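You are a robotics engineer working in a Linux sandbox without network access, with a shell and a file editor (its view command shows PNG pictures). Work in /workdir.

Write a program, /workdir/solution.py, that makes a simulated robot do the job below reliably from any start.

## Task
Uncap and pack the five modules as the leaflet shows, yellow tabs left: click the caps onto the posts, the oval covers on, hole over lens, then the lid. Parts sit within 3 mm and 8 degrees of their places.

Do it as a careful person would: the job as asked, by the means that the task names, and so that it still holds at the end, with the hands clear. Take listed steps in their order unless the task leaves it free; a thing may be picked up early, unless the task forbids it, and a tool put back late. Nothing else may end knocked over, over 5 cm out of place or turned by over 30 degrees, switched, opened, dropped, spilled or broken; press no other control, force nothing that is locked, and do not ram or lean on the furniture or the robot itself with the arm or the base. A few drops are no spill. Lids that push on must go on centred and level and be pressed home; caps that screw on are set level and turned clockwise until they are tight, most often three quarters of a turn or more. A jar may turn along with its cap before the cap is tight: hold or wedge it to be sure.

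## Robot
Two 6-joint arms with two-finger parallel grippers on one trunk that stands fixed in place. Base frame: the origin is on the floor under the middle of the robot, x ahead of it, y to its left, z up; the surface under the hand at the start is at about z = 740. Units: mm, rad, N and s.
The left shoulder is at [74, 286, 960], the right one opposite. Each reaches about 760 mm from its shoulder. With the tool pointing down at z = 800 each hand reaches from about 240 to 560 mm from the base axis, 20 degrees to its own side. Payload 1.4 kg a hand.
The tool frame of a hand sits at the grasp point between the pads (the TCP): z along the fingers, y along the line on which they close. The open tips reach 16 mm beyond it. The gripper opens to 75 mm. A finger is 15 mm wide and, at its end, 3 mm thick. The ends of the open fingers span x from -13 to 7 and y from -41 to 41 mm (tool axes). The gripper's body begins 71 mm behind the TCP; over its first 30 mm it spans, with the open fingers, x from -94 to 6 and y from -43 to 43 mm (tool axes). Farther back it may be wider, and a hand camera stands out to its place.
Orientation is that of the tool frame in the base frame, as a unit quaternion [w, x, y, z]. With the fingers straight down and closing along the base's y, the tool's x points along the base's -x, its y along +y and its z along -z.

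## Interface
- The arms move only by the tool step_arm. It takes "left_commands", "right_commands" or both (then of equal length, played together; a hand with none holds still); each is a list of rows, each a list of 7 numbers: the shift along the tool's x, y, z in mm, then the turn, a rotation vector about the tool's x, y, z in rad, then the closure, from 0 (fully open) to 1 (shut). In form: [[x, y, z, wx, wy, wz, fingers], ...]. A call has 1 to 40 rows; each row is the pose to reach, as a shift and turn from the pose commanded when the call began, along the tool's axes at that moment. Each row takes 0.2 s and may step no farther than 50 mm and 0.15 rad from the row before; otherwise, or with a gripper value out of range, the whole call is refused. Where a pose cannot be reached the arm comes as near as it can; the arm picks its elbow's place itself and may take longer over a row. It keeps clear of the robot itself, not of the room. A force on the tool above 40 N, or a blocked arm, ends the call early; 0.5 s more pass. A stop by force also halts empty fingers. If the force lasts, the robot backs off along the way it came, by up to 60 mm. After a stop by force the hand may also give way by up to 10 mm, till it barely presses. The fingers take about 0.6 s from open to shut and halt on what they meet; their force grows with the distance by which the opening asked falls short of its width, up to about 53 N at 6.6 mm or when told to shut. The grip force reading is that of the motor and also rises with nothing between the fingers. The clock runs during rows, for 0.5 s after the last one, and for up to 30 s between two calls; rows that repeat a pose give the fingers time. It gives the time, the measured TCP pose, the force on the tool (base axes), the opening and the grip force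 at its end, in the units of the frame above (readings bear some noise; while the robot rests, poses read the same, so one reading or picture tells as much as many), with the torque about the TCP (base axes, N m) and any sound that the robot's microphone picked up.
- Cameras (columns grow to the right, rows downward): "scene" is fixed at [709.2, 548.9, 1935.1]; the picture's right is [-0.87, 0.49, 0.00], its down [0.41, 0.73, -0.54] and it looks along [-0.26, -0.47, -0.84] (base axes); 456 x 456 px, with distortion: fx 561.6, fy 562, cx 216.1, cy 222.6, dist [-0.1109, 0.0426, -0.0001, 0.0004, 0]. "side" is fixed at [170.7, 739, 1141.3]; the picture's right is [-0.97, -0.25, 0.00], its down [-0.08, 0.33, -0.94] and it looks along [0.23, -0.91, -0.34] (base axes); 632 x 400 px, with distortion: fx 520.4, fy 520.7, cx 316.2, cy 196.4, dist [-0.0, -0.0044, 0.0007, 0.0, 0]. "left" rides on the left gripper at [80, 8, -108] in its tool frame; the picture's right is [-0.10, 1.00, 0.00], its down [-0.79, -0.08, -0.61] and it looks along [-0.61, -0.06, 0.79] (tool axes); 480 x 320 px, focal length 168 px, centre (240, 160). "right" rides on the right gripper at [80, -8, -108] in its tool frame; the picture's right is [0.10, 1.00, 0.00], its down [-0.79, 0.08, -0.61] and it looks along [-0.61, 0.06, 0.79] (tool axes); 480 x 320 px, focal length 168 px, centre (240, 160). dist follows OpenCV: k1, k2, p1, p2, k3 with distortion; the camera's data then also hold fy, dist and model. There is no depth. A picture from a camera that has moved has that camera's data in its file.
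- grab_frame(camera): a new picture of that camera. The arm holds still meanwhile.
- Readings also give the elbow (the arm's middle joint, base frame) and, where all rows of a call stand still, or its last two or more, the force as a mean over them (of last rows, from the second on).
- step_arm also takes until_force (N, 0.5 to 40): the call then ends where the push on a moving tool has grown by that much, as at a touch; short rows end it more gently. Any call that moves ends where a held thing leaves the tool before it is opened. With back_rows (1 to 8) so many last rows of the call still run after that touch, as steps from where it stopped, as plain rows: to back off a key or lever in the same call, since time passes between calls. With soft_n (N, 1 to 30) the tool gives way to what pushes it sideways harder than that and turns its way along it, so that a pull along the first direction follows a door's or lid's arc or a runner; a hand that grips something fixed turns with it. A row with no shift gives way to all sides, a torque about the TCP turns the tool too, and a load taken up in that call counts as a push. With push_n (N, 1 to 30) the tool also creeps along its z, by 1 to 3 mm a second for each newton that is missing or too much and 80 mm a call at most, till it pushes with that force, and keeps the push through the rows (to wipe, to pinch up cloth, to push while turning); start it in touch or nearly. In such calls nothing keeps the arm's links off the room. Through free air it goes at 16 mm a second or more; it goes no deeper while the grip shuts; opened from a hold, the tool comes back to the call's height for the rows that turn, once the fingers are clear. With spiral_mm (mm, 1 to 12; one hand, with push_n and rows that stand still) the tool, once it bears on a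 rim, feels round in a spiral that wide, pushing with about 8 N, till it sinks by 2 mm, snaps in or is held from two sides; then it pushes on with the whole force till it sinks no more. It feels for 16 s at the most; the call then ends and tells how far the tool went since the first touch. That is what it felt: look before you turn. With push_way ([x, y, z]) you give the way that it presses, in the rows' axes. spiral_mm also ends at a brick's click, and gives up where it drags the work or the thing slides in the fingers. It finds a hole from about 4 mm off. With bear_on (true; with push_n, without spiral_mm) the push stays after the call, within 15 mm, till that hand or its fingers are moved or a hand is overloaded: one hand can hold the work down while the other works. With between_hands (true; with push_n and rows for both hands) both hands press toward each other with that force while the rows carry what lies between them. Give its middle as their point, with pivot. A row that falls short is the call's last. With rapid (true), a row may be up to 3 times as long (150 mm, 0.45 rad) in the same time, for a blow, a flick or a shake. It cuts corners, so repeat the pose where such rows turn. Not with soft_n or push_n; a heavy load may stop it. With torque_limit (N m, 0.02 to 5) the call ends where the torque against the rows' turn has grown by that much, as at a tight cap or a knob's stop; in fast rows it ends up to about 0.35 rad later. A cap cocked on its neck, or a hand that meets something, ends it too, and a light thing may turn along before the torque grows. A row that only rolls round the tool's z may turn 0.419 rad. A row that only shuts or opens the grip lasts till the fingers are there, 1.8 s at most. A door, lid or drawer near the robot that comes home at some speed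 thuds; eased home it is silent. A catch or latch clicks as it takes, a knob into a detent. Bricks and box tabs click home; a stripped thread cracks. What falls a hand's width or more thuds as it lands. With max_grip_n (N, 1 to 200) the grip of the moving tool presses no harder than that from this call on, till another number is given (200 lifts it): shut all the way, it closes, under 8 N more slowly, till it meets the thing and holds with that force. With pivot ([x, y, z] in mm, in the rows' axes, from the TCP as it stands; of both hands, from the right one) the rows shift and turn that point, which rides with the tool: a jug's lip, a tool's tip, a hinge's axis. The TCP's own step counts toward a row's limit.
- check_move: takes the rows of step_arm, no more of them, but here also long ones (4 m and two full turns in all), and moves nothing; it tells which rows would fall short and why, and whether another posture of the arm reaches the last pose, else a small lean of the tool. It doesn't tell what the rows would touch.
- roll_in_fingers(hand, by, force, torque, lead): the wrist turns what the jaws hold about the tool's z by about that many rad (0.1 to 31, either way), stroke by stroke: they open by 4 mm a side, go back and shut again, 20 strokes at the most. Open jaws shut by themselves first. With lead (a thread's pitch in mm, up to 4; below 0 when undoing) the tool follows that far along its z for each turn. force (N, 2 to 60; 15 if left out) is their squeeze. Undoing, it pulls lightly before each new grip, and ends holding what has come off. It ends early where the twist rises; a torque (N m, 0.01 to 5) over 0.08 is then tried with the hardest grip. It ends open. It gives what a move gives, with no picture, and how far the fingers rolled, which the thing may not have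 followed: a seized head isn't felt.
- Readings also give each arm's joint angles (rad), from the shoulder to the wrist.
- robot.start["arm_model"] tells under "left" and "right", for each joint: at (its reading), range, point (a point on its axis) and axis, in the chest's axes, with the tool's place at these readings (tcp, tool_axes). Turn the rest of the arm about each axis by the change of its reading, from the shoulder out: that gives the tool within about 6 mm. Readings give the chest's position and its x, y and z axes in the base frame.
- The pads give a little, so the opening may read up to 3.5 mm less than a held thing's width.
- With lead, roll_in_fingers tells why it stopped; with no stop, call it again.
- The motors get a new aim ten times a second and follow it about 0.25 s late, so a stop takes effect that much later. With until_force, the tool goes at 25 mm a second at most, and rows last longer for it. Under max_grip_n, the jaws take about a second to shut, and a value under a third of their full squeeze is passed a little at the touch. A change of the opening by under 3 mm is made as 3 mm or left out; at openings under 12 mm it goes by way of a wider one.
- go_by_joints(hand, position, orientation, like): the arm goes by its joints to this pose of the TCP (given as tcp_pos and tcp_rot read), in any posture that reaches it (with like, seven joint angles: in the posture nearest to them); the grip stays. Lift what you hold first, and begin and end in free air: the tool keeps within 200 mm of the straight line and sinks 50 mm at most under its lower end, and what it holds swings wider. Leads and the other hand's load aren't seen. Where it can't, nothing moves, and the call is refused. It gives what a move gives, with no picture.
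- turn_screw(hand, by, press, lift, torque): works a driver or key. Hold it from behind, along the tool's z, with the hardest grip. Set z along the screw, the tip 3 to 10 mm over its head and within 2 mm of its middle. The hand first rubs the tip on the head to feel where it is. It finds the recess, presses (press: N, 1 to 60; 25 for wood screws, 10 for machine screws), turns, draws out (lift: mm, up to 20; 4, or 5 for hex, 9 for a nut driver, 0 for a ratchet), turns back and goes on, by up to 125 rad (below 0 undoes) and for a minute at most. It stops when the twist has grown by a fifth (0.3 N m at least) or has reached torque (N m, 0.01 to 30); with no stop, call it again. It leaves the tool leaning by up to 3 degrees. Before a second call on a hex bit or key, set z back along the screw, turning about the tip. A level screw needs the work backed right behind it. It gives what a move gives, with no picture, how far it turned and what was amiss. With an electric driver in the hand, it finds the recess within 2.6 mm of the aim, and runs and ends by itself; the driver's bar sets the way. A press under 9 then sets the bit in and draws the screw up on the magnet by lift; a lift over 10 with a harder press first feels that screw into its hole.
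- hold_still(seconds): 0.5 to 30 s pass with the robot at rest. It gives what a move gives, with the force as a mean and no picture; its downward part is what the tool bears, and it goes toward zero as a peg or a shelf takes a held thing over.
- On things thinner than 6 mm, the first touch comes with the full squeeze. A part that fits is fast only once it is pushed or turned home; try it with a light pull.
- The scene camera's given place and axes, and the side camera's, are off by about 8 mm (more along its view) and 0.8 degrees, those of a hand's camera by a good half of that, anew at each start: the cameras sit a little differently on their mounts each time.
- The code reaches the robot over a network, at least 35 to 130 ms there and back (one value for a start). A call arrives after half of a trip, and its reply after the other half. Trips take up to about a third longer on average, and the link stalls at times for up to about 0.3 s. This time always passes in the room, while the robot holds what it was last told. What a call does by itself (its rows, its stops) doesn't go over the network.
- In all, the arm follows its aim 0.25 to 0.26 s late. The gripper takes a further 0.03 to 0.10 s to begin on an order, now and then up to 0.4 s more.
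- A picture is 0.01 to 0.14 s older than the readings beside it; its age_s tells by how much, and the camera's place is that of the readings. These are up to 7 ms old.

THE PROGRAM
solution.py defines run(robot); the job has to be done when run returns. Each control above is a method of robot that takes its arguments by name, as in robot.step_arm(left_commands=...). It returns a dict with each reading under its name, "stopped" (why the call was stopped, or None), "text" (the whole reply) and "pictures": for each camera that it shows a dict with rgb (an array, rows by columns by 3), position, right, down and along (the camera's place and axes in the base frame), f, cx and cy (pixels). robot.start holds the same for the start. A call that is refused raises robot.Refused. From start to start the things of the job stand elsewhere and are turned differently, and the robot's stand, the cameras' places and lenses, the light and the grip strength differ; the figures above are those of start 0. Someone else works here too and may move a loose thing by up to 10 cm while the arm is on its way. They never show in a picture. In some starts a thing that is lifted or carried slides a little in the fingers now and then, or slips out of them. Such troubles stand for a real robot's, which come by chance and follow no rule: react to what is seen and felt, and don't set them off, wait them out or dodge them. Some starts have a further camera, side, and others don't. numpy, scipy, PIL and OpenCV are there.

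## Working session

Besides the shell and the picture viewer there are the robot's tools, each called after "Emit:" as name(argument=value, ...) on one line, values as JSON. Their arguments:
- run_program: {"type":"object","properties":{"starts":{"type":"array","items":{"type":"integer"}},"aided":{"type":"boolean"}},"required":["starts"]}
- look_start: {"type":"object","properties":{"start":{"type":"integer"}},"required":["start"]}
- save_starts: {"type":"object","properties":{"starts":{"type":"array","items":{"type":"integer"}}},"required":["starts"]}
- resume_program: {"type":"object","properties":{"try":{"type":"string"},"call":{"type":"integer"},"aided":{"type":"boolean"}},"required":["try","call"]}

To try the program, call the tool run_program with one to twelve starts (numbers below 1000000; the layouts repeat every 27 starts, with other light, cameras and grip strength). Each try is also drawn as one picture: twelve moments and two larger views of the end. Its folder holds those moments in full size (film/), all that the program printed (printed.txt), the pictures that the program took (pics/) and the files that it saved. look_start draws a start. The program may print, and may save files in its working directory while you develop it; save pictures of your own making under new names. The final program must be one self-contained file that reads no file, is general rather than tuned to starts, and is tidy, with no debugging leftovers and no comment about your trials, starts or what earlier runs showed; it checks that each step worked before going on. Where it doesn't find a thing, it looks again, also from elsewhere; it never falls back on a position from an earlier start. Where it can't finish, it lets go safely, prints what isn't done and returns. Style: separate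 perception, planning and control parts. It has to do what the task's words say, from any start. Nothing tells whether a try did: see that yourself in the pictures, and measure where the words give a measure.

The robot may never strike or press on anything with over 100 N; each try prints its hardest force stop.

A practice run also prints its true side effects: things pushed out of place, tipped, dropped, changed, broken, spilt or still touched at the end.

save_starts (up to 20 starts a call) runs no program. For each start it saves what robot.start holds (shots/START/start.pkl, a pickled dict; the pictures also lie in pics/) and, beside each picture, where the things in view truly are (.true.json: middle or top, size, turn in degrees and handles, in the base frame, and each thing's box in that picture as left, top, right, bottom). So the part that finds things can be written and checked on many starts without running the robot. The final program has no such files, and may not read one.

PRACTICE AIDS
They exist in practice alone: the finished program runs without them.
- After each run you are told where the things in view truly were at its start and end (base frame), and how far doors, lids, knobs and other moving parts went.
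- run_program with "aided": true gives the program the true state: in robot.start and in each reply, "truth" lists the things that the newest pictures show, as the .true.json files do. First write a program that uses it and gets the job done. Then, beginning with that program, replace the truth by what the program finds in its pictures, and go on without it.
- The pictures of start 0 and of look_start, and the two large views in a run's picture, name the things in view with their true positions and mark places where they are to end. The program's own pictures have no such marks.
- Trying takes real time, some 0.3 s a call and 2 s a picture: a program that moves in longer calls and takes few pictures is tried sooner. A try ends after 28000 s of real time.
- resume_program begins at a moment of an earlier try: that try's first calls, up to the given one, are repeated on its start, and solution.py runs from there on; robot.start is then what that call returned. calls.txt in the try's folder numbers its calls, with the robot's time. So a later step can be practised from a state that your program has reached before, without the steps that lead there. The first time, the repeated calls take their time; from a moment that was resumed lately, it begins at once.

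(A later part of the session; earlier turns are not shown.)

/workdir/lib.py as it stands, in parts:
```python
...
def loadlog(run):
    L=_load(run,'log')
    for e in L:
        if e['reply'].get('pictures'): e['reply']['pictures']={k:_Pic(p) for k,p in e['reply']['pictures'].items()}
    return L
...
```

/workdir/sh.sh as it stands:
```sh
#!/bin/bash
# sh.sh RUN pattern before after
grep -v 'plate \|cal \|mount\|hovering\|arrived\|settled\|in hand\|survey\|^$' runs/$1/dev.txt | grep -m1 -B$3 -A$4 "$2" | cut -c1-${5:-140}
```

```bash
cd /workdir; for d in runs/066_*; do echo "== $d"; grep "TROUBLE\|CRASH" $d/dev.txt | cut -c1-130; done; grep -n "TROUBLE\|  plan \|checkpoint.*cpu\|survey" runs/066_start866/dev.txt | awk '/checkpoint/{c=$0; next} {if(c!="" && /TROUBLE/) print c; print}' | cut -c1-130 | head -70
```

```text
== runs/066_start864
TROUBLE the left hand did not get through: None
TROUBLE the left hand did not get through: stopped in row 4 (left hand): the force on the tool passed its limit at 40 N (the readi
TROUBLE the right hand did not get through: stopped in row 1 (right hand): the held thing left the tool; the commanded pose is now
TROUBLE the cover slipped out of the fingers
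TROUBLE the lying cover needs another grip to be stood up
== runs/066_start865
TROUBLE no cap is in sight
TROUBLE the lying cover seems to be out of reach
== runs/066_start866
TROUBLE the cover finds no way into its seat
TROUBLE the module is not in its seat
TROUBLE the lying module is not where it was
TROUBLE the lying module is not where it was
TROUBLE the lying module is not where it was
TROUBLE the lying module is not where it was
TROUBLE the lying module is not where it was
TROUBLE the module needs another grip to be stood up
== runs/066_start872
TROUBLE the cap has shifted in the fingers
== runs/066_start877
== runs/066_start886
TROUBLE the right hand did not get through: stopped in row 9 (right hand): the held thing left the tool; the commanded pose is now
TROUBLE the module slipped out of the fingers
== runs/066_start887
TROUBLE the module is not where it was
== runs/066_start890
TROUBLE the cap has shifted in the fingers
TROUBLE the module is not where it was
== runs/066_start892
== runs/066_start895
== runs/066_start896
TROUBLE the module is not where it was
TROUBLE the fingers did not close on the cover
== runs/066_start897
TROUBLE the right hand did not get through: stopped in row 16 (right hand): the held thing left the tool; the commanded pose is no
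TROUBLE the module slipped out of the fingers
TROUBLE the fingers did not close on the cover
TROUBLE the cover is not where it was
24:    60 survey blister [ 352. -274.  740.] yaw 90 err [-2.  0.  0.] yaw 0.0 
25:    60 survey lid [ 266. -278.  740.] yaw 104  
26:    60 survey cover [ 546.  -309.4  748.1] yaw 71 err [-0.   0.6  0.3] yaw -0.2 front 0.34
27:    60 survey cover [ 452.2 -405.   748. ] yaw 170 err [-1.8 -1.   0.2] yaw -0.0 front 0.27
28:    60 survey cover [ 495.6 -328.6  747.9] yaw 3 err [ 1.6 -0.6  0.1] yaw -0.6 front 0.26
29:    60 survey cover [ 353.5 -339.5  741. ] yaw 57 err [ 1.5  0.5 -0.8] yaw 4.0 front 0.00
30:    60 survey cover [ 511.1 -181.3  740. ] yaw -46 err [2.1 0.7 0.2] yaw 0.5 front 0.14
31:    60 survey capped module [480.3 319.6 748. ] yaw -0 err [ 2.3  0.6 -0. ] yaw 0.0 
32:    60 survey capped module [540.5 374.3 747.9] yaw 12 err [ 1.5  0.3 -0.1] yaw 0.0 
33:    60 survey capped module [417.8 260.5 747.7] yaw -3 err [ 1.8 -1.5 -0.3] yaw 0.0 
34:    60 survey capped module [416.  368.2 747.9] yaw 2 err [-1.  -0.8 -0.1] yaw 0.0 
35:    60 survey capped module [540.1 266.4 747.3] yaw 15 err [ 2.1 -2.6 -0.7] yaw 0.0 
39:  plan cover right cost 7.5 final False lean 45 askew -15 open 22.2 None
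54:  plan blister right cost 0.0 final True lean 8 askew -0 open 55.9 [394.82 -20.02 750.  ]
88:  plan capped module left cost 0.0 final False lean 0 askew -0 open 36.8 None
140:  plan capped module left cost 0.0 final False lean 0 askew -0 open 36.8 None
197:  plan capped module left cost 0.0 final False lean 0 askew -0 open 36.8 None
265:  plan capped module left cost 0.0 final False lean 0 askew -0 open 36.8 None
329:  plan capped module left cost 0.0 final False lean 0 askew -0 open 36.8 None
367:  plan cap right cost 0.3 final True lean 0 askew 0 open 36.8 [ 469.56 -110.23  761.7 ]
395:  plan module right cost 0.7 final True lean 0 askew 0 open 26.0 [394.48 -87.09 750.97]
423:  plan module right cost 0.7 final True lean 0 askew 0 open 26.0 [394.57 -53.49 750.97]
451:  plan module right cost 0.7 final True lean 0 askew 0 open 26.0 [394.66 -19.89 750.97]
479:  plan module left cost 0.7 final True lean 0 askew 0 open 26.0 [394.75  13.71 750.97]
505:  plan module left cost 0.7 final True lean 0 askew 0 open 26.0 [394.85  47.31 750.97]
529:  plan cover right cost 0.3 final True lean 8 askew 0 open 29.1 [394.57 -53.49 762.97]
577:checkpoint 790 cpu 111
717:TROUBLE the cover finds no way into its seat
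723:  plan cover right cost 0.4 final True lean 8 askew 0 open 29.1 [394.48 -87.09 762.97]
770:  plan cover right cost 3.7 final True lean 0 askew 0 open 29.1 [394.57 -53.49 762.97]
822:checkpoint 1057 cpu 130
903:TROUBLE the module is not in its seat
915:    1165 survey lid [ 266. -278.  740.] yaw 104  
916:    1165 survey cover [ 546.  -309.4  748.1] yaw 71 err [-0.   0.6  0.3] yaw -0.2 front 0.34
917:    1165 survey cover [317.5  -1.4 743.5] yaw 40 err [ 0.5 -0.4  3.7] yaw 0.3 front 2.66
918:    1165 survey cover [316.7 -63.4 743.4] yaw 38 err [-0.3 -1.4  3.6] yaw 0.5 front 3.36
919:    1165 survey cover [ 506.8 -181.4  741.4] yaw -46 err [-2.2  0.6  1.6] yaw 1.5 front 0.14
923:    1200 survey lid [ 265.7 -279.2  739.6] yaw 104  
924:    1200 survey cover [ 545.9 -307.7  748.6] yaw 70 err [-0.1  2.3  0.7] yaw -1.1 front 0.34
925:    1200 survey cover [317.2   0.  744.3] yaw 41 err [0.2 1.  4.4] yaw 0.9 front 2.66
926:    1200 survey cover [317.  -65.  744.9] yaw 38 err [ 0.  -3.   5.1] yaw -0.2 front 3.36
927:    1200 survey cover [ 507.7 -182.1  741.1] yaw -46 err [-1.3 -0.1  1.2] yaw 0.7 front 0.14
930:    1234 survey lid [ 266.9 -277.3  738.7] yaw 104  
931:    1234 survey cover [ 545.  -311.5  748.9] yaw 70 err [-1.  -1.5  1.1] yaw -0.6 front 0.34
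932:    1234 survey cover [319.8   2.1 745.3] yaw 40 err [2.8 3.1 5.5] yaw -0.2 front 2.66
933:    1234 survey cover [317.1 -61.4 744.6] yaw 38 err [0.1 0.6 4.7] yaw 0.2 front 3.36
934:    1234 survey cover [ 508.9 -183.7  742. ] yaw -46 err [-0.1 -1.7  2.1] yaw 1.3 front 0.14
935:    1234 survey lying module [385.2 -51.6 750.8] yaw -34 err [ 1.5 -2.5 -3.9] yaw 63.0 
942:  plan lying module right cost 10.1 final False lean 38 askew 0 open 37.8 None
936:checkpoint 1234 cpu 291
948:TROUBLE the lying module is not where it was
955:    1259 survey lid [ 266.9 -277.3  738.7] yaw 104  
956:    1259 survey cover [ 545.  -311.5  748.9] yaw 70 err [-1.  -1.5  1.1] yaw -0.6 front 0.34
957:    1259 survey cover [317.3  -1.6 744. ] yaw 40 err [ 0.3 -0.6  4.1] yaw 0.2 front 2.66
958:    1259 survey cover [316.7 -63.5 743.7] yaw 38 err [-0.3 -1.5  3.9] yaw 0.3 front 3.36
959:    1259 survey cover [ 506.1 -181.1  741.9] yaw -46 err [-2.9  0.9  2.1] yaw 0.9 front 0.14
962:    1294 survey lid [ 266.6 -278.2  738.9] yaw 103  
963:    1294 survey cover [ 544.9 -307.   748.9] yaw 71 err [-1.1  3.   1.1] yaw -0.3 front 0.34
964:    1294 survey cover [318.1  -3.5 744.6] yaw 40 err [ 1.1 -2.5  4.7] yaw -0.3 front 2.66
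965:    1294 survey cover [317.6 -64.4 744.8] yaw 37 err [ 0.6 -2.4  4.9] yaw -0.6 front 3.36
966:    1294 survey cover [ 506.6 -183.7  742.4] yaw -45 err [-2.4 -1.7  2.5] yaw 1.5 front 0.14
967:    1294 survey lying module [389.4 -53.6 750.5] yaw 9 err [ 6.2 -0.8 -4. ] yaw 106.5 
974:  plan lying module left cost 8.5 final False lean 38 askew 0 open 32.9 None
968:checkpoint 1294 cpu 377
977:TROUBLE the lying module is not where it was
984:    1322 survey lid [ 266.6 -278.2  738.9] yaw 103  
985:    1322 survey cover [ 544.9 -307.   748.9] yaw 71 err [-1.1  3.   1.1] yaw -0.3 front 0.34
986:    1322 survey cover [317.3  -1.6 743.8] yaw 40 err [ 0.3 -0.6  4. ] yaw 0.2 front 2.66
987:    1322 survey cover [316.4 -64.  744.4] yaw 38 err [-0.6 -2.1  4.6] yaw -0.1 front 3.36
988:    1322 survey cover [ 505.8 -180.9  742.2] yaw -46 err [-3.2  1.1  2.3] yaw 1.3 front 0.14
```

```bash
cd /workdir; sed -n 529,903p runs/066_start866/dev.txt | grep "plan cover\|DIP cover\|TROUBLE\|foot \|DOWN cover\|closed 1[67]\|inspect.*module\|push\|heard" | cut -c1-160; echo; ./sh.sh 066_start864 "TROUBLE the left" 9 1 | cut -c1-190
```

```text
  plan cover right cost 0.3 final True lean 8 askew 0 open 29.1 [394.57 -53.49 762.97]
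    closed 16.7 expected 17.2
    foot [ 1.82  0.08 -2.16] tips 4.6 [-0.5  0.2 10.6]
    756 inspect True 751.0 module [393.  -54.3 751. ] yaw -93 err [ 0.  -0.3 -0. ] yaw -3.2 front 1.00
    DIP cover [0. 0.] calls 26 [-1.5  1.4  0.4 -8.9 -0.4 -0.1] 2.3 true [ 1  1 15] yaw -93 -90 tilt 10 5 mod [394 -54 762]
    DIP cover [0. 0.] calls 8 [ 0.6 -0.2 -1.8 -9.7 -0.9 -0.1] 0.3 true [3 0 8] yaw -93 -94 tilt 10 20 mod [392 -53 767]
    DIP cover [ 1.6 -1.6] calls 23 [  0.   -0.1  -1.1 -10.5  -1.2  -0.1] 1.2 true [4 0 9] yaw -93 -92 tilt 11 34 mod [390 -53 766]
    819 inspect True 751.0 module [393.1 -50.4 751. ] yaw -104 err [ 3.1  3.6 -5. ] yaw -11.2 front 1.00
    DIP cover [-1.6 -1.6] calls 28 [-0.5  1.3  1.5 -8.7 -0.3  0.6] 3.4 true [ 2  1 12] yaw -103 -98 tilt 9 34 mod [390 -51 766]
    DIP cover [0.  1.6] calls 23 [ 0.3 -0.  -1.  -9.6 -0.8 -0.2] 1.1 true [ 4  0 10] yaw -104 -101 tilt 10 34 mod [389 -54 766]
    DIP cover [1.6 1.6] calls 12 [ -0.5   0.3  -0.5 -10.2  -1.1  -0.5] 1.7 true [ 5  0 10] yaw -104 -101 tilt 11 35 mod [388 -56 766]
    888 inspect True 751.0 module [393.4 -51.4 751. ] yaw -113 err [ 3.4  3.6 -5. ] yaw -13.2 front 1.00
    DIP cover [-1.6  1.6] calls 14 [-1.7  1.3  0.6 -9.1 -0.6  0.2] 2.6 true [ 3  0 11] yaw -113 -100 tilt 10 36 mod [388 -55 766]
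    DIP cover [ 0.  -3.2] calls 14 [-3.2  2.5  2.4 -9.4 -1.2  0.6] 4.4 true [ 1  1 12] yaw -112 -96 tilt 10 41 mod [388 -54 767]
    DIP cover [3.2 0. ] calls 11 [-0.9  0.7  1.  -9.2 -0.3  0.1] 3.0 true [ 3  0 12] yaw -113 -97 tilt 10 37 mod [388 -55 766]
    933 inspect True 751.0 module [391.4 -51.  751. ] yaw -113 err [ 3.4  4.  -6. ] yaw -15.2 front 1.00
    DIP cover [-3.2  0. ] calls 5 [-2.2  1.   1.6 -9.1 -0.2 -0. ] 3.6 true [ 1  1 12] yaw -113 -99 tilt 10 37 mod [389 -54 766]
TROUBLE the cover finds no way into its seat
  plan cover right cost 0.4 final True lean 8 askew 0 open 29.1 [394.48 -87.09 762.97]
    closed 16.7 expected 17.1
    foot [ 0.99  0.03 -1.18] tips 3.9 [-1.3  0.7  7.1]
    970 inspect True 751.0 module [393.5 -87.9 751. ] yaw -92 err [ 0.5  0.1 -0. ] yaw -2.2 front 1.00
    DIP cover [0. 0.] calls 11 [ 0.3 -0.6 -4.7 -9.7 -0.7  0.1] -2.6 true [ 0  0 10] yaw -92 -92 tilt 10 1 mod [393 -89 761]
    push 8 [3.  1.1 6.4] [392.19 -87.53 783.09] 16.7
    push 14 [ 3.3  1.7 11.1] [391.88 -87.61 782.55] 16.7
    push 19 [ 1.4  1.3 14.8] [391.83 -88.06 782.08] 16.7
   # 987 step_arm None ['heard: snap']
    push 23 [ 2.7  1.  16.9] [391.8  -88.4  780.94] 16.7
    DOWN cover [ 0.2  0.1 -0.9  0.9  0.   0.2] -0.7 1
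  plan cover right cost 3.7 final True lean 0 askew 0 open 29.1 [394.57 -53.49 762.97]
    closed 17.0 expected 17.1
    foot [ 1.52  0.03 -2.24] tips 2.7 [-0.4 -0.7  7.9]
    1013 inspect False 751.0 module [388.4 -56.1 751. ] yaw -113 err [-0.6 -2.1 -6. ] yaw -14.2 front 1.00
    1015 inspect False 751.0 module [388.4 -56.1 751. ] yaw -113 err [-0.6 -2.1 -6. ] yaw -14.2 front 1.00
    1019 inspect True 751.0 module [391.3 -57.6 751. ] yaw -114 err [ 2.3 -3.6 -6. ] yaw -15.2 front 1.00
    DIP cover [0. 0.] calls 30 [-1.1  0.4  3.  -9.7 -0.7 -0.2] 5.1 true [ 0  0 13] yaw -115 -97 tilt 11 34 mod [389 -52 766]
    DIP cover [0. 0.] calls 6 [ -2.3   2.7   2.5 -10.3  -1.3  -0.2] 4.7 true [ 1  1 13] yaw -115 -95 tilt 12 36 mod [389 -53 766]
    DIP cover [ 1.6 -1.6] calls 17 [-2.3  1.5  3.2 -8.9  0.1  0.1] 5.1 true [ 0  0 14] yaw -115 -96 tilt 10 38 mod [388 -52 766]
    1080 inspect False 751.0 module [386.5 -53.2 751. ] yaw -114 err [-1.5 -1.2 -6. ] yaw -19.2 front 1.00
    1082 inspect False 751.0 module [386.5 -53.2 751. ] yaw -114 err [-1.5 -1.2 -6. ] yaw -19.2 front 1.00
    1086 inspect True 751.0 module [388.7 -56.2 751. ] yaw -124 err [ 0.7 -4.2 -6. ] yaw -29.2 front 1.00
    DIP cover [-1.6 -1.6] calls 13 [-2.3  1.9  3.8 -8.9 -0.4  0.3] 5.8 true [-2  1 15] yaw -125 -96 tilt 11 39 mod [388 -51 766]
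    DIP cover [0.  1.6] calls 10 [-2.1  0.2  4.3 -9.4 -1.1 -0.1] 6.3 true [-2  0 15] yaw -125 -97 tilt 11 35 mod [388 -52 766]
    DIP cover [1.6 1.6] calls 20 [-3.1  0.5  3.6 -9.2  0.1  0. ] 5.6 true [-2  0 15] yaw -125 -97 tilt 11 36 mod [389 -52 766]
    1136 inspect False 751.0 module [384.5 -53.6 751. ] yaw -124 err [-3.5 -1.6 -6. ] yaw -27.2 front 1.00
    1138 inspect False 751.0 module [384.5 -53.6 751. ] yaw -124 err [-3.5 -1.6 -6. ] yaw -27.2 front 1.00
    1142 inspect False 751.0 module [384.5 -53.6 751. ] yaw -124 err [-3.5 -1.6 -6. ] yaw -27.2 front 1.00
    1145 inspect False 751.0 module [384.5 -53.6 751. ] yaw -124 err [-3.5 -1.6 -6. ] yaw -27.2 front 1.00
TROUBLE the module is not in its seat

    touch: gap 1.6 holder moved [-0.37 -0.03 -0.25] [-2.2 -3.9 -2.3] [0.8 3.2 1.8]
    taker sees [-2.64  1.64  1.21 -0.08 -0.14 73.24] [0.2 0.1 0.3]
    closed 23.8 expected 24.8
    push 5 [ 1.8 -1.   0.1] [374.02  28.1  874.31] 25.0
    push 11 [ 1.1 -3.   0.8] [373.34  29.75 874.65] 25.0
   # 471 step_arm None ['heard: pop']
    push 16 [ 0.3 -0.2 -0.3] [372.04  37.58 875.73] 25.0
    475 held cap [366.7  65.7 883.4] yaw -18 err [-0.3  0.9  4.4] yaw 0.0 
  deliver cap 1 cost 0.4 False
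TROUBLE the left hand did not get through: None
checkpoint 477 cpu 90
```

```bash
cd /workdir; grep -n "deliver cap 1 cost 0.4 False" -B14 -A22 runs/066_start864/dev.txt | cut -c1-260; sed -n 175,215p src/h_job.py; grep -n "    def travel" -A40 src/g_skills.py; grep -n "    def rise" -A12 src/g_skills.py;  grep -n "    def stand_by" -A12 src/g_skills.py
```

```text
309-  meeting [380.   0. 870.] [-0.17  0.96  0.22]
310-    in hand False 0.89 [-0.03 -0.01 -0.01] [-0.06  0.13  0.  ]
311-    452 held capped module [380.8  -0.  869.6] yaw -20 err [-0.9 -1.4  2.8] yaw -0.0 
312-    taker sees [-3.68  0.41  0.71 -0.03 -0.12 73.33] [0.3  0.22 2.79]
313-    taker sees [-3.95  0.72  2.8  -0.07 -0.14 73.03] [0.35 0.14 2.5 ]
314-    touch: gap 1.6 holder moved [-0.37 -0.03 -0.25] [-2.2 -3.9 -2.3] [0.8 3.2 1.8]
315-    taker sees [-2.64  1.64  1.21 -0.08 -0.14 73.24] [0.2 0.1 0.3]
316-    closed 23.8 expected 24.8
317-    push 5 [ 1.8 -1.   0.1] [374.02  28.1  874.31] 25.0
318-    push 11 [ 1.1 -3.   0.8] [373.34  29.75 874.65] 25.0
319-   # 471 step_arm None ['heard: pop']
320-    push 16 [ 0.3 -0.2 -0.3] [372.04  37.58 875.73] 25.0
321-    in hand False 0.77 [ 0.25 -0.02 -0.46] [-0.01 -1.47  0.  ]
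322-    475 held cap [366.7  65.7 883.4] yaw -18 err [-0.3  0.9  4.4] yaw 0.0 
323:  deliver cap 1 cost 0.4 False
324-
325-TROUBLE the left hand did not get through: None
326-checkpoint 477 cpu 90
327-   # 478 step_arm stopped in row 4 (left hand): the force on the tool passed its limit at 40 N (the readings are from after the stop); the commanded pose is now the measured one ['stops so far: 1, the hardest at 40 N', 'stopped in row 4 (left hand): the fo
328-   # 479 go_by_joints None ['stops so far: 1, the hardest at 40 N']
329-   # 480 go_by_joints None ['stops so far: 1, the hardest at 40 N']
330-
331-TROUBLE the left hand did not get through: stopped in row 4 (left hand): the force on the tool passed its limit at 40 N (the readings are from after the stop); the commanded pose is now the measured one
332-checkpoint 480 cpu 90
333-   # 481 step_arm None ['stops so far: 1, the hardest at 40 N']
334-   # 482 step_arm None ['stops so far: 1, the hardest at 40 N']
335-   # 483 step_arm None ['stops so far: 1, the hardest at 40 N']
336-    plate 363 0.95 [-0.23  0.13 -0.1 ]
337-   # 485 step_arm None ['stops so far: 1, the hardest at 40 N']
338-    plate 288 0.92 [-1.03 -0.15 -0.02]
339-    in hand False 1.00 [ 0.03  0.01 -0.23] [-0.02 -1.29 -0.  ]
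340-    486 held cap [307.4 -60.3 764.9] yaw 39 err [-2.6 -3.4  2.3] yaw 0.0 
341-   # 487 step_arm None ['stops so far: 1, the hardest at 40 N']
342-   # 488 step_arm None ['stops so far: 1, the hardest at 40 N']
343-    stands [-2.48  0.93  2.65]
344-   # 489 step_arm None ['stops so far: 1, the hardest at 40 N']
345-   # 490 step_arm None ['stops so far: 1, the hardest at 40 N']
        """Pull the cap off between the hands, click it onto a post, and put the bare module by."""
        clicks = self.link.clicks
        holder = self.grip(capped, self.planner.lift)
        taker = self.planner.other(holder)
        if self.link.clicks < clicks and self.leaves_module(holder):
            cap = self.note_uncapped(holder)
            self.check_load(holder, fresh=True)
            return self.deliver(holder, self.best_seat(cap))
        module = self.join(self.lift(holder), MODULE, CONTACTS, 40)
        self.met = {arm.side: (arm.q, arm.slack) for arm in self.arms}
        self.pull_apart(holder, taker)
        self.scene.things.append(module)
        cap = self.note_uncapped(holder)
        self.stand_by(taker)
        self.check_load(holder, fresh=True)
        self.deliver(holder, self.best_seat(cap))
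        self.put_by(self.hand_back(taker))

    def leaves_module(self, holder):
        """Lift a cap that the squeeze alone has popped off; true if its module is seen to stay behind."""
        frame, views = holder.load.level, self.planner.side_views(holder, holder.tool, behind=True)
        self.move(holder, raised(holder.tool, 22), 30)
        for tool in views[:3]:
            self.travel(holder, tool)
            module = self.scene.identify([self.look(holder).masked([holder.load.hull], 3)], frame, (MODULE,), 12)
            dbg('    left behind', module and module.score)  # DEV
            if module:
                self.scene.things.append(module)
                return True
        return False

    def note_uncapped(self, holder):
        """From now on this hand holds a cap alone; gives that cap."""
        self.scene.forget(holder.load)
        holder.load, holder.load_pose = Thing(CAP, holder.load.pose), holder.load_pose @ pose(CAP_ON_MODULE * UP)
        self.scene.things.append(holder.load)
        return holder.load

    def put_by(self, arm):
        """Set a bare module down where it is handy for the pocket that will be its own."""
        seats = self.free_seats(MODULE)
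39:    def travel(self, arm, goal, rest=3):
40-        reply = arm.follow(self.planner.route(arm, goal), rest)
41-        self.carry_along()
42-        if reply["stopped"] or np.linalg.norm((arm.tool - goal)[:3, 3]) > 15:
43-            raise Trouble(f"the {arm.side} hand did not get through: {reply['stopped']}")
44-
45-    def move(self, arm, goal, speed=60.0, rest=3):
46-        reply = arm.move(goal, speed, rest)
47-        self.carry_along()
48-        if reply["stopped"]:
49-            raise Trouble(f"the {arm.side} hand was stopped: {reply['stopped']}")
50-        return reply
51-
52-    def view(self, arm, target, distance, turn=0.0, lean=0.0, off=16 * DEG, tried=()):
53-        """Take the hand to where its camera sees the target; false if that cannot be done."""
54-        tool = self.planner.view(arm, target, distance, turn, lean, off, tried)
55-        with contextlib.suppress(Trouble):
56-            if tool is not None:
57-                self.travel(arm, tool)
58-                return True
59-        return False
60-
61-    def nearest_arm(self, place):
62-        return min(self.arms, key=lambda arm: np.linalg.norm((place - arm.chain.base)[:2]))
63-
64-    def stand_by(self, arm):
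65-        station = arm.station(-0.5, 300, 900)
66-        if np.linalg.norm((arm.tool - station)[:3, 3]) > 30:
67-            self.travel(arm, station, 0)
68-
69-    def rise(self, arm):
70-        """Draw a hand that is down among the things slowly up, so that it drags none of them along."""
71-        depth = SAFE_Z - 10 - self.planner.lowest(arm, arm.tool)
72-        if depth > 3:
73-            self.move(arm, raised(arm.tool, min(depth, 20)), 20, 0)
74-
75-    def carry_along(self):
76-        for arm in self.arms:
77-            if arm.load:
78-                arm.load.pose = arm.tool @ arm.load_pose
79-
69:    def rise(self, arm):
70-        """Draw a hand that is down among the things slowly up, so that it drags none of them along."""
71-        depth = SAFE_Z - 10 - self.planner.lowest(arm, arm.tool)
72-        if depth > 3:
73-            self.move(arm, raised(arm.tool, min(depth, 20)), 20, 0)
74-
75-    def carry_along(self):
76-        for arm in self.arms:
77-            if arm.load:
78-                arm.load.pose = arm.tool @ arm.load_pose
79-
80-    # ---- looking
81-
64:    def stand_by(self, arm):
65-        station = arm.station(-0.5, 300, 900)
66-        if np.linalg.norm((arm.tool - station)[:3, 3]) > 30:
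67-            self.travel(arm, station, 0)
68-
69-    def rise(self, arm):
70-        """Draw a hand that is down among the things slowly up, so that it drags none of them along."""
71-        depth = SAFE_Z - 10 - self.planner.lowest(arm, arm.tool)
72-        if depth > 3:
73-            self.move(arm, raised(arm.tool, min(depth, 20)), 20, 0)
74-
75-    def carry_along(self):
76-        for arm in self.arms:
```

```bash
cd /workdir; cat > x39.py <<'E'
from lib import *
L={e['n']:e for e in loadlog('066_start864')}
for n in range(473,484):
    e=L[n]; r=e['reply']; a=e['args']
    print(n,e['name'],{k:(len(v) if isinstance(v,list) else v) for k,v in a.items()},r['stopped'] and r['stopped'][:60])
    for s in('left','right'): print('    ',s,e['arms'][s]['tool'][:3,3],'z',e['arms'][s]['tool'][:3,2],'q',e['arms'][s]['q'],'aim',e['arms'][s]['aim'],'F',r.get(s+'_force'),'elbow',r.get(s+'_elbow'))
print(L[477]['reply']['text'][:300])
E
python x39.py | cut -c1-230;  grep -n "    def route" -A42 src/e_plan.py; grep -n "def station" -A10 src/f_arm.py
```

```text
473 step_arm {'right_commands': 16} None
     left [363.64  81.5  886.13] z [ 0.17 -0.96 -0.2 ] q [ 0.17  0.37  2.51 -0.84  0.37  0.53] aim [ 0.17  0.35  2.52 -0.82  0.35  0.51] F [2.8, -1.0, -2.7] elbow [174.1, 280.0, 1205.9]
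     right [ 454.89 -285.48  840.82] z [ 0.47  0.37 -0.8 ] q [-0.09  0.39  2.01  0.3   1.18 -0.33] aim [ 0.45  0.45  2.39 -0.87  0.58 -0.87] F [-0.1, -0.6, -2.7] elbow [181.1, -311.1, 1204.0]
474 step_arm {'right_commands': 11} None
     left [363.48  81.59 886.42] z [ 0.17 -0.96 -0.2 ] q [ 0.17  0.37  2.51 -0.84  0.37  0.53] aim [ 0.17  0.35  2.52 -0.82  0.35  0.51] F [1.1, -2.4, -2.6] elbow [173.0, 280.0, 1206.0]
     right [ 322.93 -444.08  900.21] z [ 0.  0. -1.] q [-0.47  0.34  1.74  1.11  1.6   0.04] aim [-0.1   0.37  2.    0.33  1.2  -0.31] F [1.4, 0.1, -3.2] elbow [157.0, -350.0, 1209.0]
475 grab_frame {'camera': 'left'} None
     left [363.48  81.59 886.42] z [ 0.17 -0.96 -0.2 ] q [ 0.17  0.37  2.51 -0.84  0.37  0.53] aim [ 0.17  0.35  2.52 -0.82  0.35  0.51] F None elbow None
     right [ 322.93 -444.08  900.21] z [ 0.  0. -1.] q [-0.47  0.34  1.74  1.11  1.6   0.04] aim [-0.48  0.32  1.73  1.13  1.61  0.05] F None elbow None
476 step_arm {'left_commands': 16} None
     left [439.46 -72.5  820.48] z [ 0.02 -0.6  -0.8 ] q [0.6  0.87 1.34 0.39 1.04 0.54] aim [ 0.17  0.35  2.52 -0.82  0.35  0.51] F [-5.9, 3.3, 0.0] elbow [242.0, 174.1, 1131.0]
     right [ 323.27 -444.58  900.67] z [ 0.  0. -1.] q [-0.48  0.34  1.74  1.11  1.6   0.04] aim [-0.48  0.32  1.73  1.13  1.61  0.05] F [0.7, 0.7, -1.5] elbow [157.0, -350.0, 1209.0]
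477 step_arm {'left_commands': 15} None
     left [ 367.04 -115.99  812.89] z [ 0.03 -0.06 -1.  ] q [0.91 1.26 0.45 1.23 1.54 0.55] aim [0.61 0.9  1.32 0.44 1.07 0.56] F [-4.3, 6.8, -1.8] elbow [226.1, 84.9, 1040.0]
     right [ 323.31 -444.94  901.19] z [ 0.  0. -1.] q [-0.48  0.34  1.74  1.12  1.6   0.04] aim [-0.48  0.32  1.73  1.13  1.61  0.05] F [0.6, -0.8, -1.2] elbow [157.0, -350.0, 1209.0]
478 step_arm {'left_commands': 19} stopped in row 4 (left hand): the force on the tool passed i
     left [352.32 -98.27 768.69] z [-0.04  0.03 -1.  ] q [0.91 1.33 0.52 1.22 1.54 0.57] aim [0.91 1.26 0.5  1.3  1.55 0.56] F [3.4, -4.8, -0.4] elbow [229.1, 81.0, 1024.0]
     right [ 323.65 -444.86  901.16] z [ 0.  0. -1.] q [-0.47  0.34  1.74  1.11  1.59  0.04] aim [-0.48  0.32  1.73  1.13  1.61  0.05] F [-0.6, 0.2, 0.0] elbow [157.0, -350.0, 1209.0]
479 go_by_joints {'hand': 'left', 'position': 3, 'orientation': 4} None
     left [351.32 -97.08 759.89] z [-0.05  0.04 -1.  ] q [0.91 1.35 0.51 1.22 1.53 0.57] aim [0.91 1.33 0.52 1.22 1.54 0.57] F [4.8, -6.4, -0.5] elbow [230.0, 80.0, 1017.2]
     right [ 323.67 -444.86  901.1 ] z [ 0.  0. -1.] q [-0.47  0.34  1.74  1.11  1.59  0.03] aim [-0.48  0.32  1.73  1.13  1.61  0.05] F [1.2, -0.3, -0.4] elbow [157.0, -350.0, 1209.0]
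480 go_by_joints {'hand': 'right', 'position': 3, 'orientation': 4} None
     left [ 354.79 -101.51  767.38] z [-0.03  0.02 -1.  ] q [0.91 1.33 0.51 1.21 1.53 0.57] aim [0.91 1.33 0.52 1.22 1.54 0.57] F [3.3, -5.2, 2.6] elbow [229.0, 81.1, 1023.0]
     right [ 323.73 -444.83  901.1 ] z [ 0.  0. -1.] q [-0.47  0.34  1.74  1.11  1.59  0.03] aim [-0.47  0.34  1.74  1.11  1.59  0.03] F [0.6, -0.6, -0.5] elbow [157.0, -350.0, 1209.0]
481 step_arm {'left_commands': 7} None
     left [ 355.93 -103.74  778.59] z [-0.02  0.01 -1.  ] q [0.91 1.32 0.47 1.24 1.53 0.57] aim [0.91 1.33 0.52 1.22 1.54 0.57] F [-2.7, 3.9, -0.2] elbow [229.0, 82.0, 1023.7]
     right [ 323.73 -444.83  901.1 ] z [ 0.  0. -1.] q [-0.47  0.34  1.74  1.11  1.59  0.03] aim [-0.47  0.34  1.74  1.11  1.59  0.03] F [0.4, 0.0, 0.3] elbow [157.0, -350.0, 1209.0]
482 step_arm {'left_commands': 16} None
     left [358.27 -47.49 819.21] z [-0.02 -0.   -1.  ] q [0.78 0.81 1.31 0.91 1.53 1.32] aim [0.91 1.37 0.4  1.32 1.54 0.57] F [4.3, -4.3, -1.3] elbow [210.0, 151.0, 1142.1]
     right [ 323.73 -444.83  901.1 ] z [ 0.  0. -1.] q [-0.47  0.34  1.74  1.11  1.59  0.03] aim [-0.47  0.34  1.74  1.11  1.59  0.03] F [0.2, -0.1, 0.8] elbow [157.0, -350.0, 1209.0]
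483 step_arm {'left_commands': 7} None
     left [349.05 -30.37 812.41] z [-0.02 -0.   -1.  ] q [0.77 0.72 1.5  0.81 1.53 1.46] aim [0.78 0.77 1.34 0.87 1.51 1.35] F [3.6, -4.3, -0.5] elbow [199.9, 164.9, 1158.0]
     right [ 323.73 -444.83  901.1 ] z [ 0.  0. -1.] q [-0.47  0.34  1.74  1.11  1.59  0.03] aim [-0.47  0.34  1.74  1.11  1.59  0.03] F [-0.7, -0.1, 0.1] elbow [157.0, -350.0, 1209.0]
time_s: 893.0
left_tcp_pos: [361.1, -138.7, 821.1]
left_tcp_rot: [0.059, 0.181, 0.979, -0.076]
left_force: [-4.3, 6.8, -1.8]
left_mean force: [-5.06, 6.54, -0.72]
left_wrist_torque: [-0.3, -0.21, -0.07]
left_gripper_width: 25.0
left_finger_force: 30.9
left_joint angles: [0.915, 1.264, 0.0, 0.454, 1.
446:    def route(self, arm, goal):
447-        """Postures that take the hand up, across and down to the goal, clear of everything."""
448-        here, there = self.aloft(arm, arm.tool), self.aloft(arm, goal)
449-        first, last = arm.joints_for(here), arm.joints_for(there)
450-        blocks = self.scene.blocks(self.scene.things) + ROBOT_BODY + hand_blocks(self.other(arm))
451-        enough = min(15.0, self.clearance(arm, np.array([here, there]), blocks) - 1)
452-        detours = [[]] + [[arm.joints_for(arm.station(bearing, radius, height)) * [1, 1, 1, 1, 1, 0] + share * np.eye(6)[5]
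453-                           for bearing, share in stops]
454-                          for radius, height in ((330, 860), (280, 950))
455-                          for stops in ([((first[0] + last[0]) / 2, (first[5] + last[5]) / 2)], [(first[0], first[5])],
456-                                        [(last[0], last[5])], [(first[0], first[5]), (last[0], last[5])])]
457-        best, widest = None, -np.inf
458-        for stops in detours:
459-            knots = [first, *stops, last]
460-            path = np.vstack([np.linspace(a, b, int(np.abs(b - a).max() / 0.09) + 2)[1:] for a, b in zip(knots[:-1], knots[1:])])
461-            tools = arm.tool_at(path, 0.0)
462-            sagging = self.lowest(arm, tools) < SAFE_Z - 1
463-            tools = self.aloft(arm, tools)
464-            path[sagging] = arm.joints_for(tools[sagging]) if sagging.any() else path[sagging]
465-            gap = min(self.clearance(arm, tools, blocks), self.gaps(arm.chain.forward(path), arm.width, ROBOT_BODY).min())
466-            if gap > widest:
467-                best, widest = path, gap
468-            if gap >= enough:
469-                break
470-        if widest < min(enough, 0):
471-            raise Trouble(f"the {arm.side} hand finds no free way")
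472-        ends = [arm.joints_for(between(a, b, np.linspace(0, 1, int(abs(b[2, 3] - a[2, 3]) / 20) + 2)[1:]))
473-                for a, b in ((arm.tool, here), (there, goal))]
474-        return np.vstack([ends[0], ends[0][-1:], best, best[-1:], ends[1]])
187:    def station(self, first_joint, radius, height):
188-        """A tool pose with the fingers down, straight ahead of the first joint at this angle."""
189-        bearing = -self.chain.mirror * first_joint
190-        return pose([*(self.chain.base[:2] + radius * np.array([np.cos(bearing), np.sin(bearing)])), height], tool_axes(bearing))
191-
192-    def force_lead(self, force, point):
193-        """How far the joints' commands have to be ahead to push with this force at this point."""
194-        tool, points, axes = self.chain.frames(self.q)
195-        return np.cross(axes, apply(tool @ inverse(self.tool), point) - points) @ force / self.STIFFNESS
196-
197-    def hulls(self):
```

```bash
cd /workdir; grep -n "    def side_views" -A26 src/e_plan.py; grep -n "    def move" -A22 src/f_arm.py; grep -n "    def follow" -A18 src/f_arm.py; grep -n "    def send" -A36 src/f_arm.py; grep -h "did not get through: None\|passed its limit" runs/05[4-9]*/dev.txt runs/06*/dev.txt | grep -c TROUBLE;  grep -c "did not get through: None" runs/05[4-9]*/dev.txt runs/06*/dev.txt | grep -v ":0"
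```

```text
419:    def side_views(self, arm, tool, behind=False):
420-        """Poses above and beside a grasp, or rather behind it, the best first, for a close look at its place."""
421-        tools = raised(tool, 60) @ pose([[0, 35, 0], [0, -35, 0], [-45, 0, 0], [0, 0, 0]])
422-        gaps = self.gaps(tools, arm.width if behind else 60.0, self.scene.blocks(self.scene.things) + ROBOT_BODY).min(0)
423-        costs = np.minimum(self.strain(arm, tools) + self.cramped(arm, tools), 50) + np.maximum(15 - gaps, 0)
424-        order = np.argsort(costs + [0, 0, -3 if behind else 1.5, 2])
425-        return tools[order[:max(np.count_nonzero(costs < 12), 1)]]
426-
427-    # ---- ways
428-
429-    def lowest(self, arm, tools):
430-        """The height of the lowest point of the hand, or of its load with a margin."""
431-        hand = hand_points(tools, arm.width)[..., 2].min(-1)
432-        if arm.load is None:
433-            return hand
434-        return np.minimum(hand, apply(tools @ arm.load_pose, arm.load.kind.corners)[..., 2].min(-1) - 8)
435-
436-    def aloft(self, arm, tools):
437-        return shifted(tools, np.maximum(SAFE_Z - self.lowest(arm, tools), 0)[..., None] * UP)
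438-
439-    def clearance(self, arm, tools, blocks):
440-        """The least distance, in these poses, between the hand and the blocks, and between its load and the robot."""
441-        gaps = [self.gaps(tools, arm.width, blocks).min()]
442-        if arm.load:
443-            gaps += [block.distance(apply(tools @ arm.load_pose, arm.load.kind.corners)).min() for block in ROBOT_BODY]
444-        return min(gaps)
445-
288:    def move(self, goal, speed=150.0, rest=2, **options):
289-        """Take the tool along a straight line, easing in at the end."""
290-        step = pose_step(inverse(self.tool) @ goal)
291-        seconds = max(np.linalg.norm(step[:3]) / speed, np.linalg.norm(step[3:]) / 0.5)
292-        count = int(np.ceil(1.3 * seconds / 0.2))
293-        share = 1 - (1 - np.arange(1, count + 1) / count) ** 1.4
294-        frames = between(self.tool, goal, share)
295-        return self.follow(self.nearest_joints(frames), rest, **options)
296-
297-    def settle(self, goal, tolerance=0.7, tries=8, weight=(1, 1, 0.7, 20, 20, 15)):
298-        """Nudge the joints until the tool is at the goal; true if it was there already."""
299-        subsets, weight = grid(*[[0, 1]] * 6)[1:], np.array(weight)
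300-        for attempt in range(tries):
301-            error = weight * pose_error(goal, self.tool)
302-            if np.linalg.norm(error) < tolerance * (1.25 if attempt == 0 else 1):
303-                return attempt == 0
304-            columns = (weight[:, None] * self.chain.jacobian(self.q)[1]) * subsets[:, None, :]
305-            changes = damped_solution(columns, error)
306-            left = ((columns @ changes[..., None])[..., 0] - error) ** 2
307-            jitter = (columns * self.SCATTER * 0.6) ** 2
308-            stopped = self.chain.margin(self.q + changes) < min(self.chain.margin(self.q), 0)
309-            self.nudge(changes[(left.sum(1) + jitter.sum((1, 2)) + 1e6 * stopped).argmin()])
310-        return False
263:    def follow(self, path, rest=2, **options):
264-        """Move through postures given without play, leading each joint by its friction."""
265-        play = self.parameters()[Calibration.PLAY]
266-        here, ahead, slack, aims = self.q - play * self.slack, self.aim_q - self.q, self.slack, []
267-        for q in path:
268-            moving = np.abs(q - here) > 0.0012
269-            direction = np.sign(q - here) * moving
270-            here, slack = np.where(moving, q, here), np.where(moving, direction, slack)
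271-            ahead = self.lead(q, direction, ahead)
272-            aims.append(here + play * slack + ahead)
273-        reply = self.send(self.spaced(aims + aims[-1:] * rest), **options)
274-        self.slack = np.where(np.abs(path - path[-1]).max(0) > 0.02, slack, self.slack)
275-        return reply
276-
277-    def spaced(self, aims):
278-        """The same way with rows added where a step would be too long."""
279-        result, last = [], self.aim_q
280-        for aim in np.clip(aims, self.chain.low, self.chain.high):
281-            step = pose_step(inverse(self.chain.forward(last)) @ self.chain.forward(aim))
222:    def send(self, aims, **options):
223-        """Command these joint angles, a row each."""
224-        aims = np.clip(np.atleast_2d(aims), self.chain.low + 0.002, self.chain.high - 0.002)
225-        before = self.tool
226-        for first in range(0, len(aims), 16):
227-            part = aims[first:first + 16] if len(aims) - first > 22 else aims[first:]
228-            reply = self.link.call("step_arm", **{self.side + "_commands": self.rows(part)}, **options)
229-            self.aim_q = part[-1]
230-            if "out of reach" in reply["text"]:
231-                reply = {**reply, "stopped": reply["stopped"] or "out of reach"}
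232-            for arm in self.link.arms if reply["stopped"] else ():
233-                arm.regain_command()
234-            if reply["stopped"] or len(part) != 16:
235-                break
236-        if np.abs(self.aim_q - self.q)[:3].max() > 0.11 and np.linalg.norm(self.force) < 9:     # the robot aims elsewhere
237-            self.regain_command()
238-        keep = np.exp(-np.linalg.norm((self.tool - before)[:3] @ [100, 0, 0, 1]) / 120)    # what was learnt of one spot fades
239-        self.calibration.forget_drift(self.side, keep)
240-        self.lag = {sense: usual + keep * (self.lag[sense] - usual) for sense, usual in self.LAG.items()}
241-        return reply
242-
243-    def regain_command(self):
244-        """After a stop it is unknown what either arm's joints are told: give them a whole pose, here or near by."""
245-        self.aim_q = self.q.copy()
246-        for shift in ([0, 0, 0], [10, 0, 10], [25, 0, 25], [50, 0, 50]):
247-            frame = shifted(self.chain.forward(self.q), shift)
248-            x, y, z, w = Rotation.from_matrix(frame[:3, :3]).as_quat()
249-            with contextlib.suppress(Trouble):
250-                self.link.call("go_by_joints", hand=self.side, position=frame[:3, 3].tolist(), orientation=[w, x, y, z])
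251-                self.aim_q = self.chain.solve(frame)
252-                break
253-
254-    def friction(self, q):
255-        """Each joint's friction as a share of its usual one: that of the shoulder grows with its burden."""
256-        return np.where(np.arange(6) == 1, np.clip(0.12 + 0.77 * self.burden(q), 0.5, 1.4), 1.0)
257-
258-    def lead(self, q, direction, ahead):
5
runs/055_start565/dev.txt:1
runs/057_start622/dev.txt:1
runs/062_start827/dev.txt:1
runs/064_start304/dev.txt:1
runs/064_start308/dev.txt:1
runs/066_start864/dev.txt:1
```

```bash
cd /workdir; sed -n 162,187p src/g_skills.py; python - <<'E'
import re,glob,collections
c=collections.Counter()
for f in sorted(glob.glob('runs/05[4-9]*/dev.txt')+glob.glob('runs/06[056]*/dev.txt')):
    for l in open(f):
        m=re.search(r'inspect (\w+) \S+ module \[.*?\] yaw (-?\d+) err \[(.*?)\] yaw (\S+)',l)
        if m:
            e=[float(v) for v in m[3].split()]; tipped=e[2]<-2.5; dev=abs(int(m[2])+90)
            c[(m[1],tipped,min(dev//4*4,24))]+=1
for k in sorted(c): print(k,c[k])
E
```

```text
    def inspect(self, arm, thing):
        """Look at a thing in its seat from aslant, if need be with the other hand too; true if it shows as it should."""
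        target, expected, other, eyes = thing.place + 10 * UP, thing.pose, self.planner.other(arm), []
        for looker, turn, lean in ((arm, 0, 28), (arm, 25, 18), (other, 0, 28), (arm, -25, 18)):
            self.stand_by(self.planner.other(looker))
            turn = self.planner.square_on(looker, target) + turn * DEG
            if self.view(looker, target, 230 if thing.kind.long else 150, turn, lean * DEG, tried=eyes):
                thing.pose, shot = expected, self.look(looker)
                eyes.append(shot.eye)
                seen = thing.shows_seated(shot.masked(self.scene.clutter(thing), 0) if thing.kind is BLISTER else shot)
                show(self, 'inspect %s %.1f' % (seen, thing.footing), thing)  # DEV
                if seen:
                    self.stand_by(other)
                    return True
        return False

    def check_seat(self, arm, thing):
        if self.inspect(arm, thing):
            return
        if thing.kind is BLISTER:
            thing.seat, thing.home, thing.propped = None, False, True
            raise Trouble("the blister does not lie flat in its nest")
        raise Lost(thing, "is not in its seat")

    def feel_load(self, arm):
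        thing = arm.load
('False', False, 0) 5
('False', False, 24) 3
('False', True, 20) 2
('False', True, 24) 12
('True', False, 0) 621
('True', False, 4) 71
('True', False, 8) 10
('True', False, 12) 5
('True', False, 24) 1
('True', True, 12) 2
('True', True, 20) 3
('True', True, 24) 4
```

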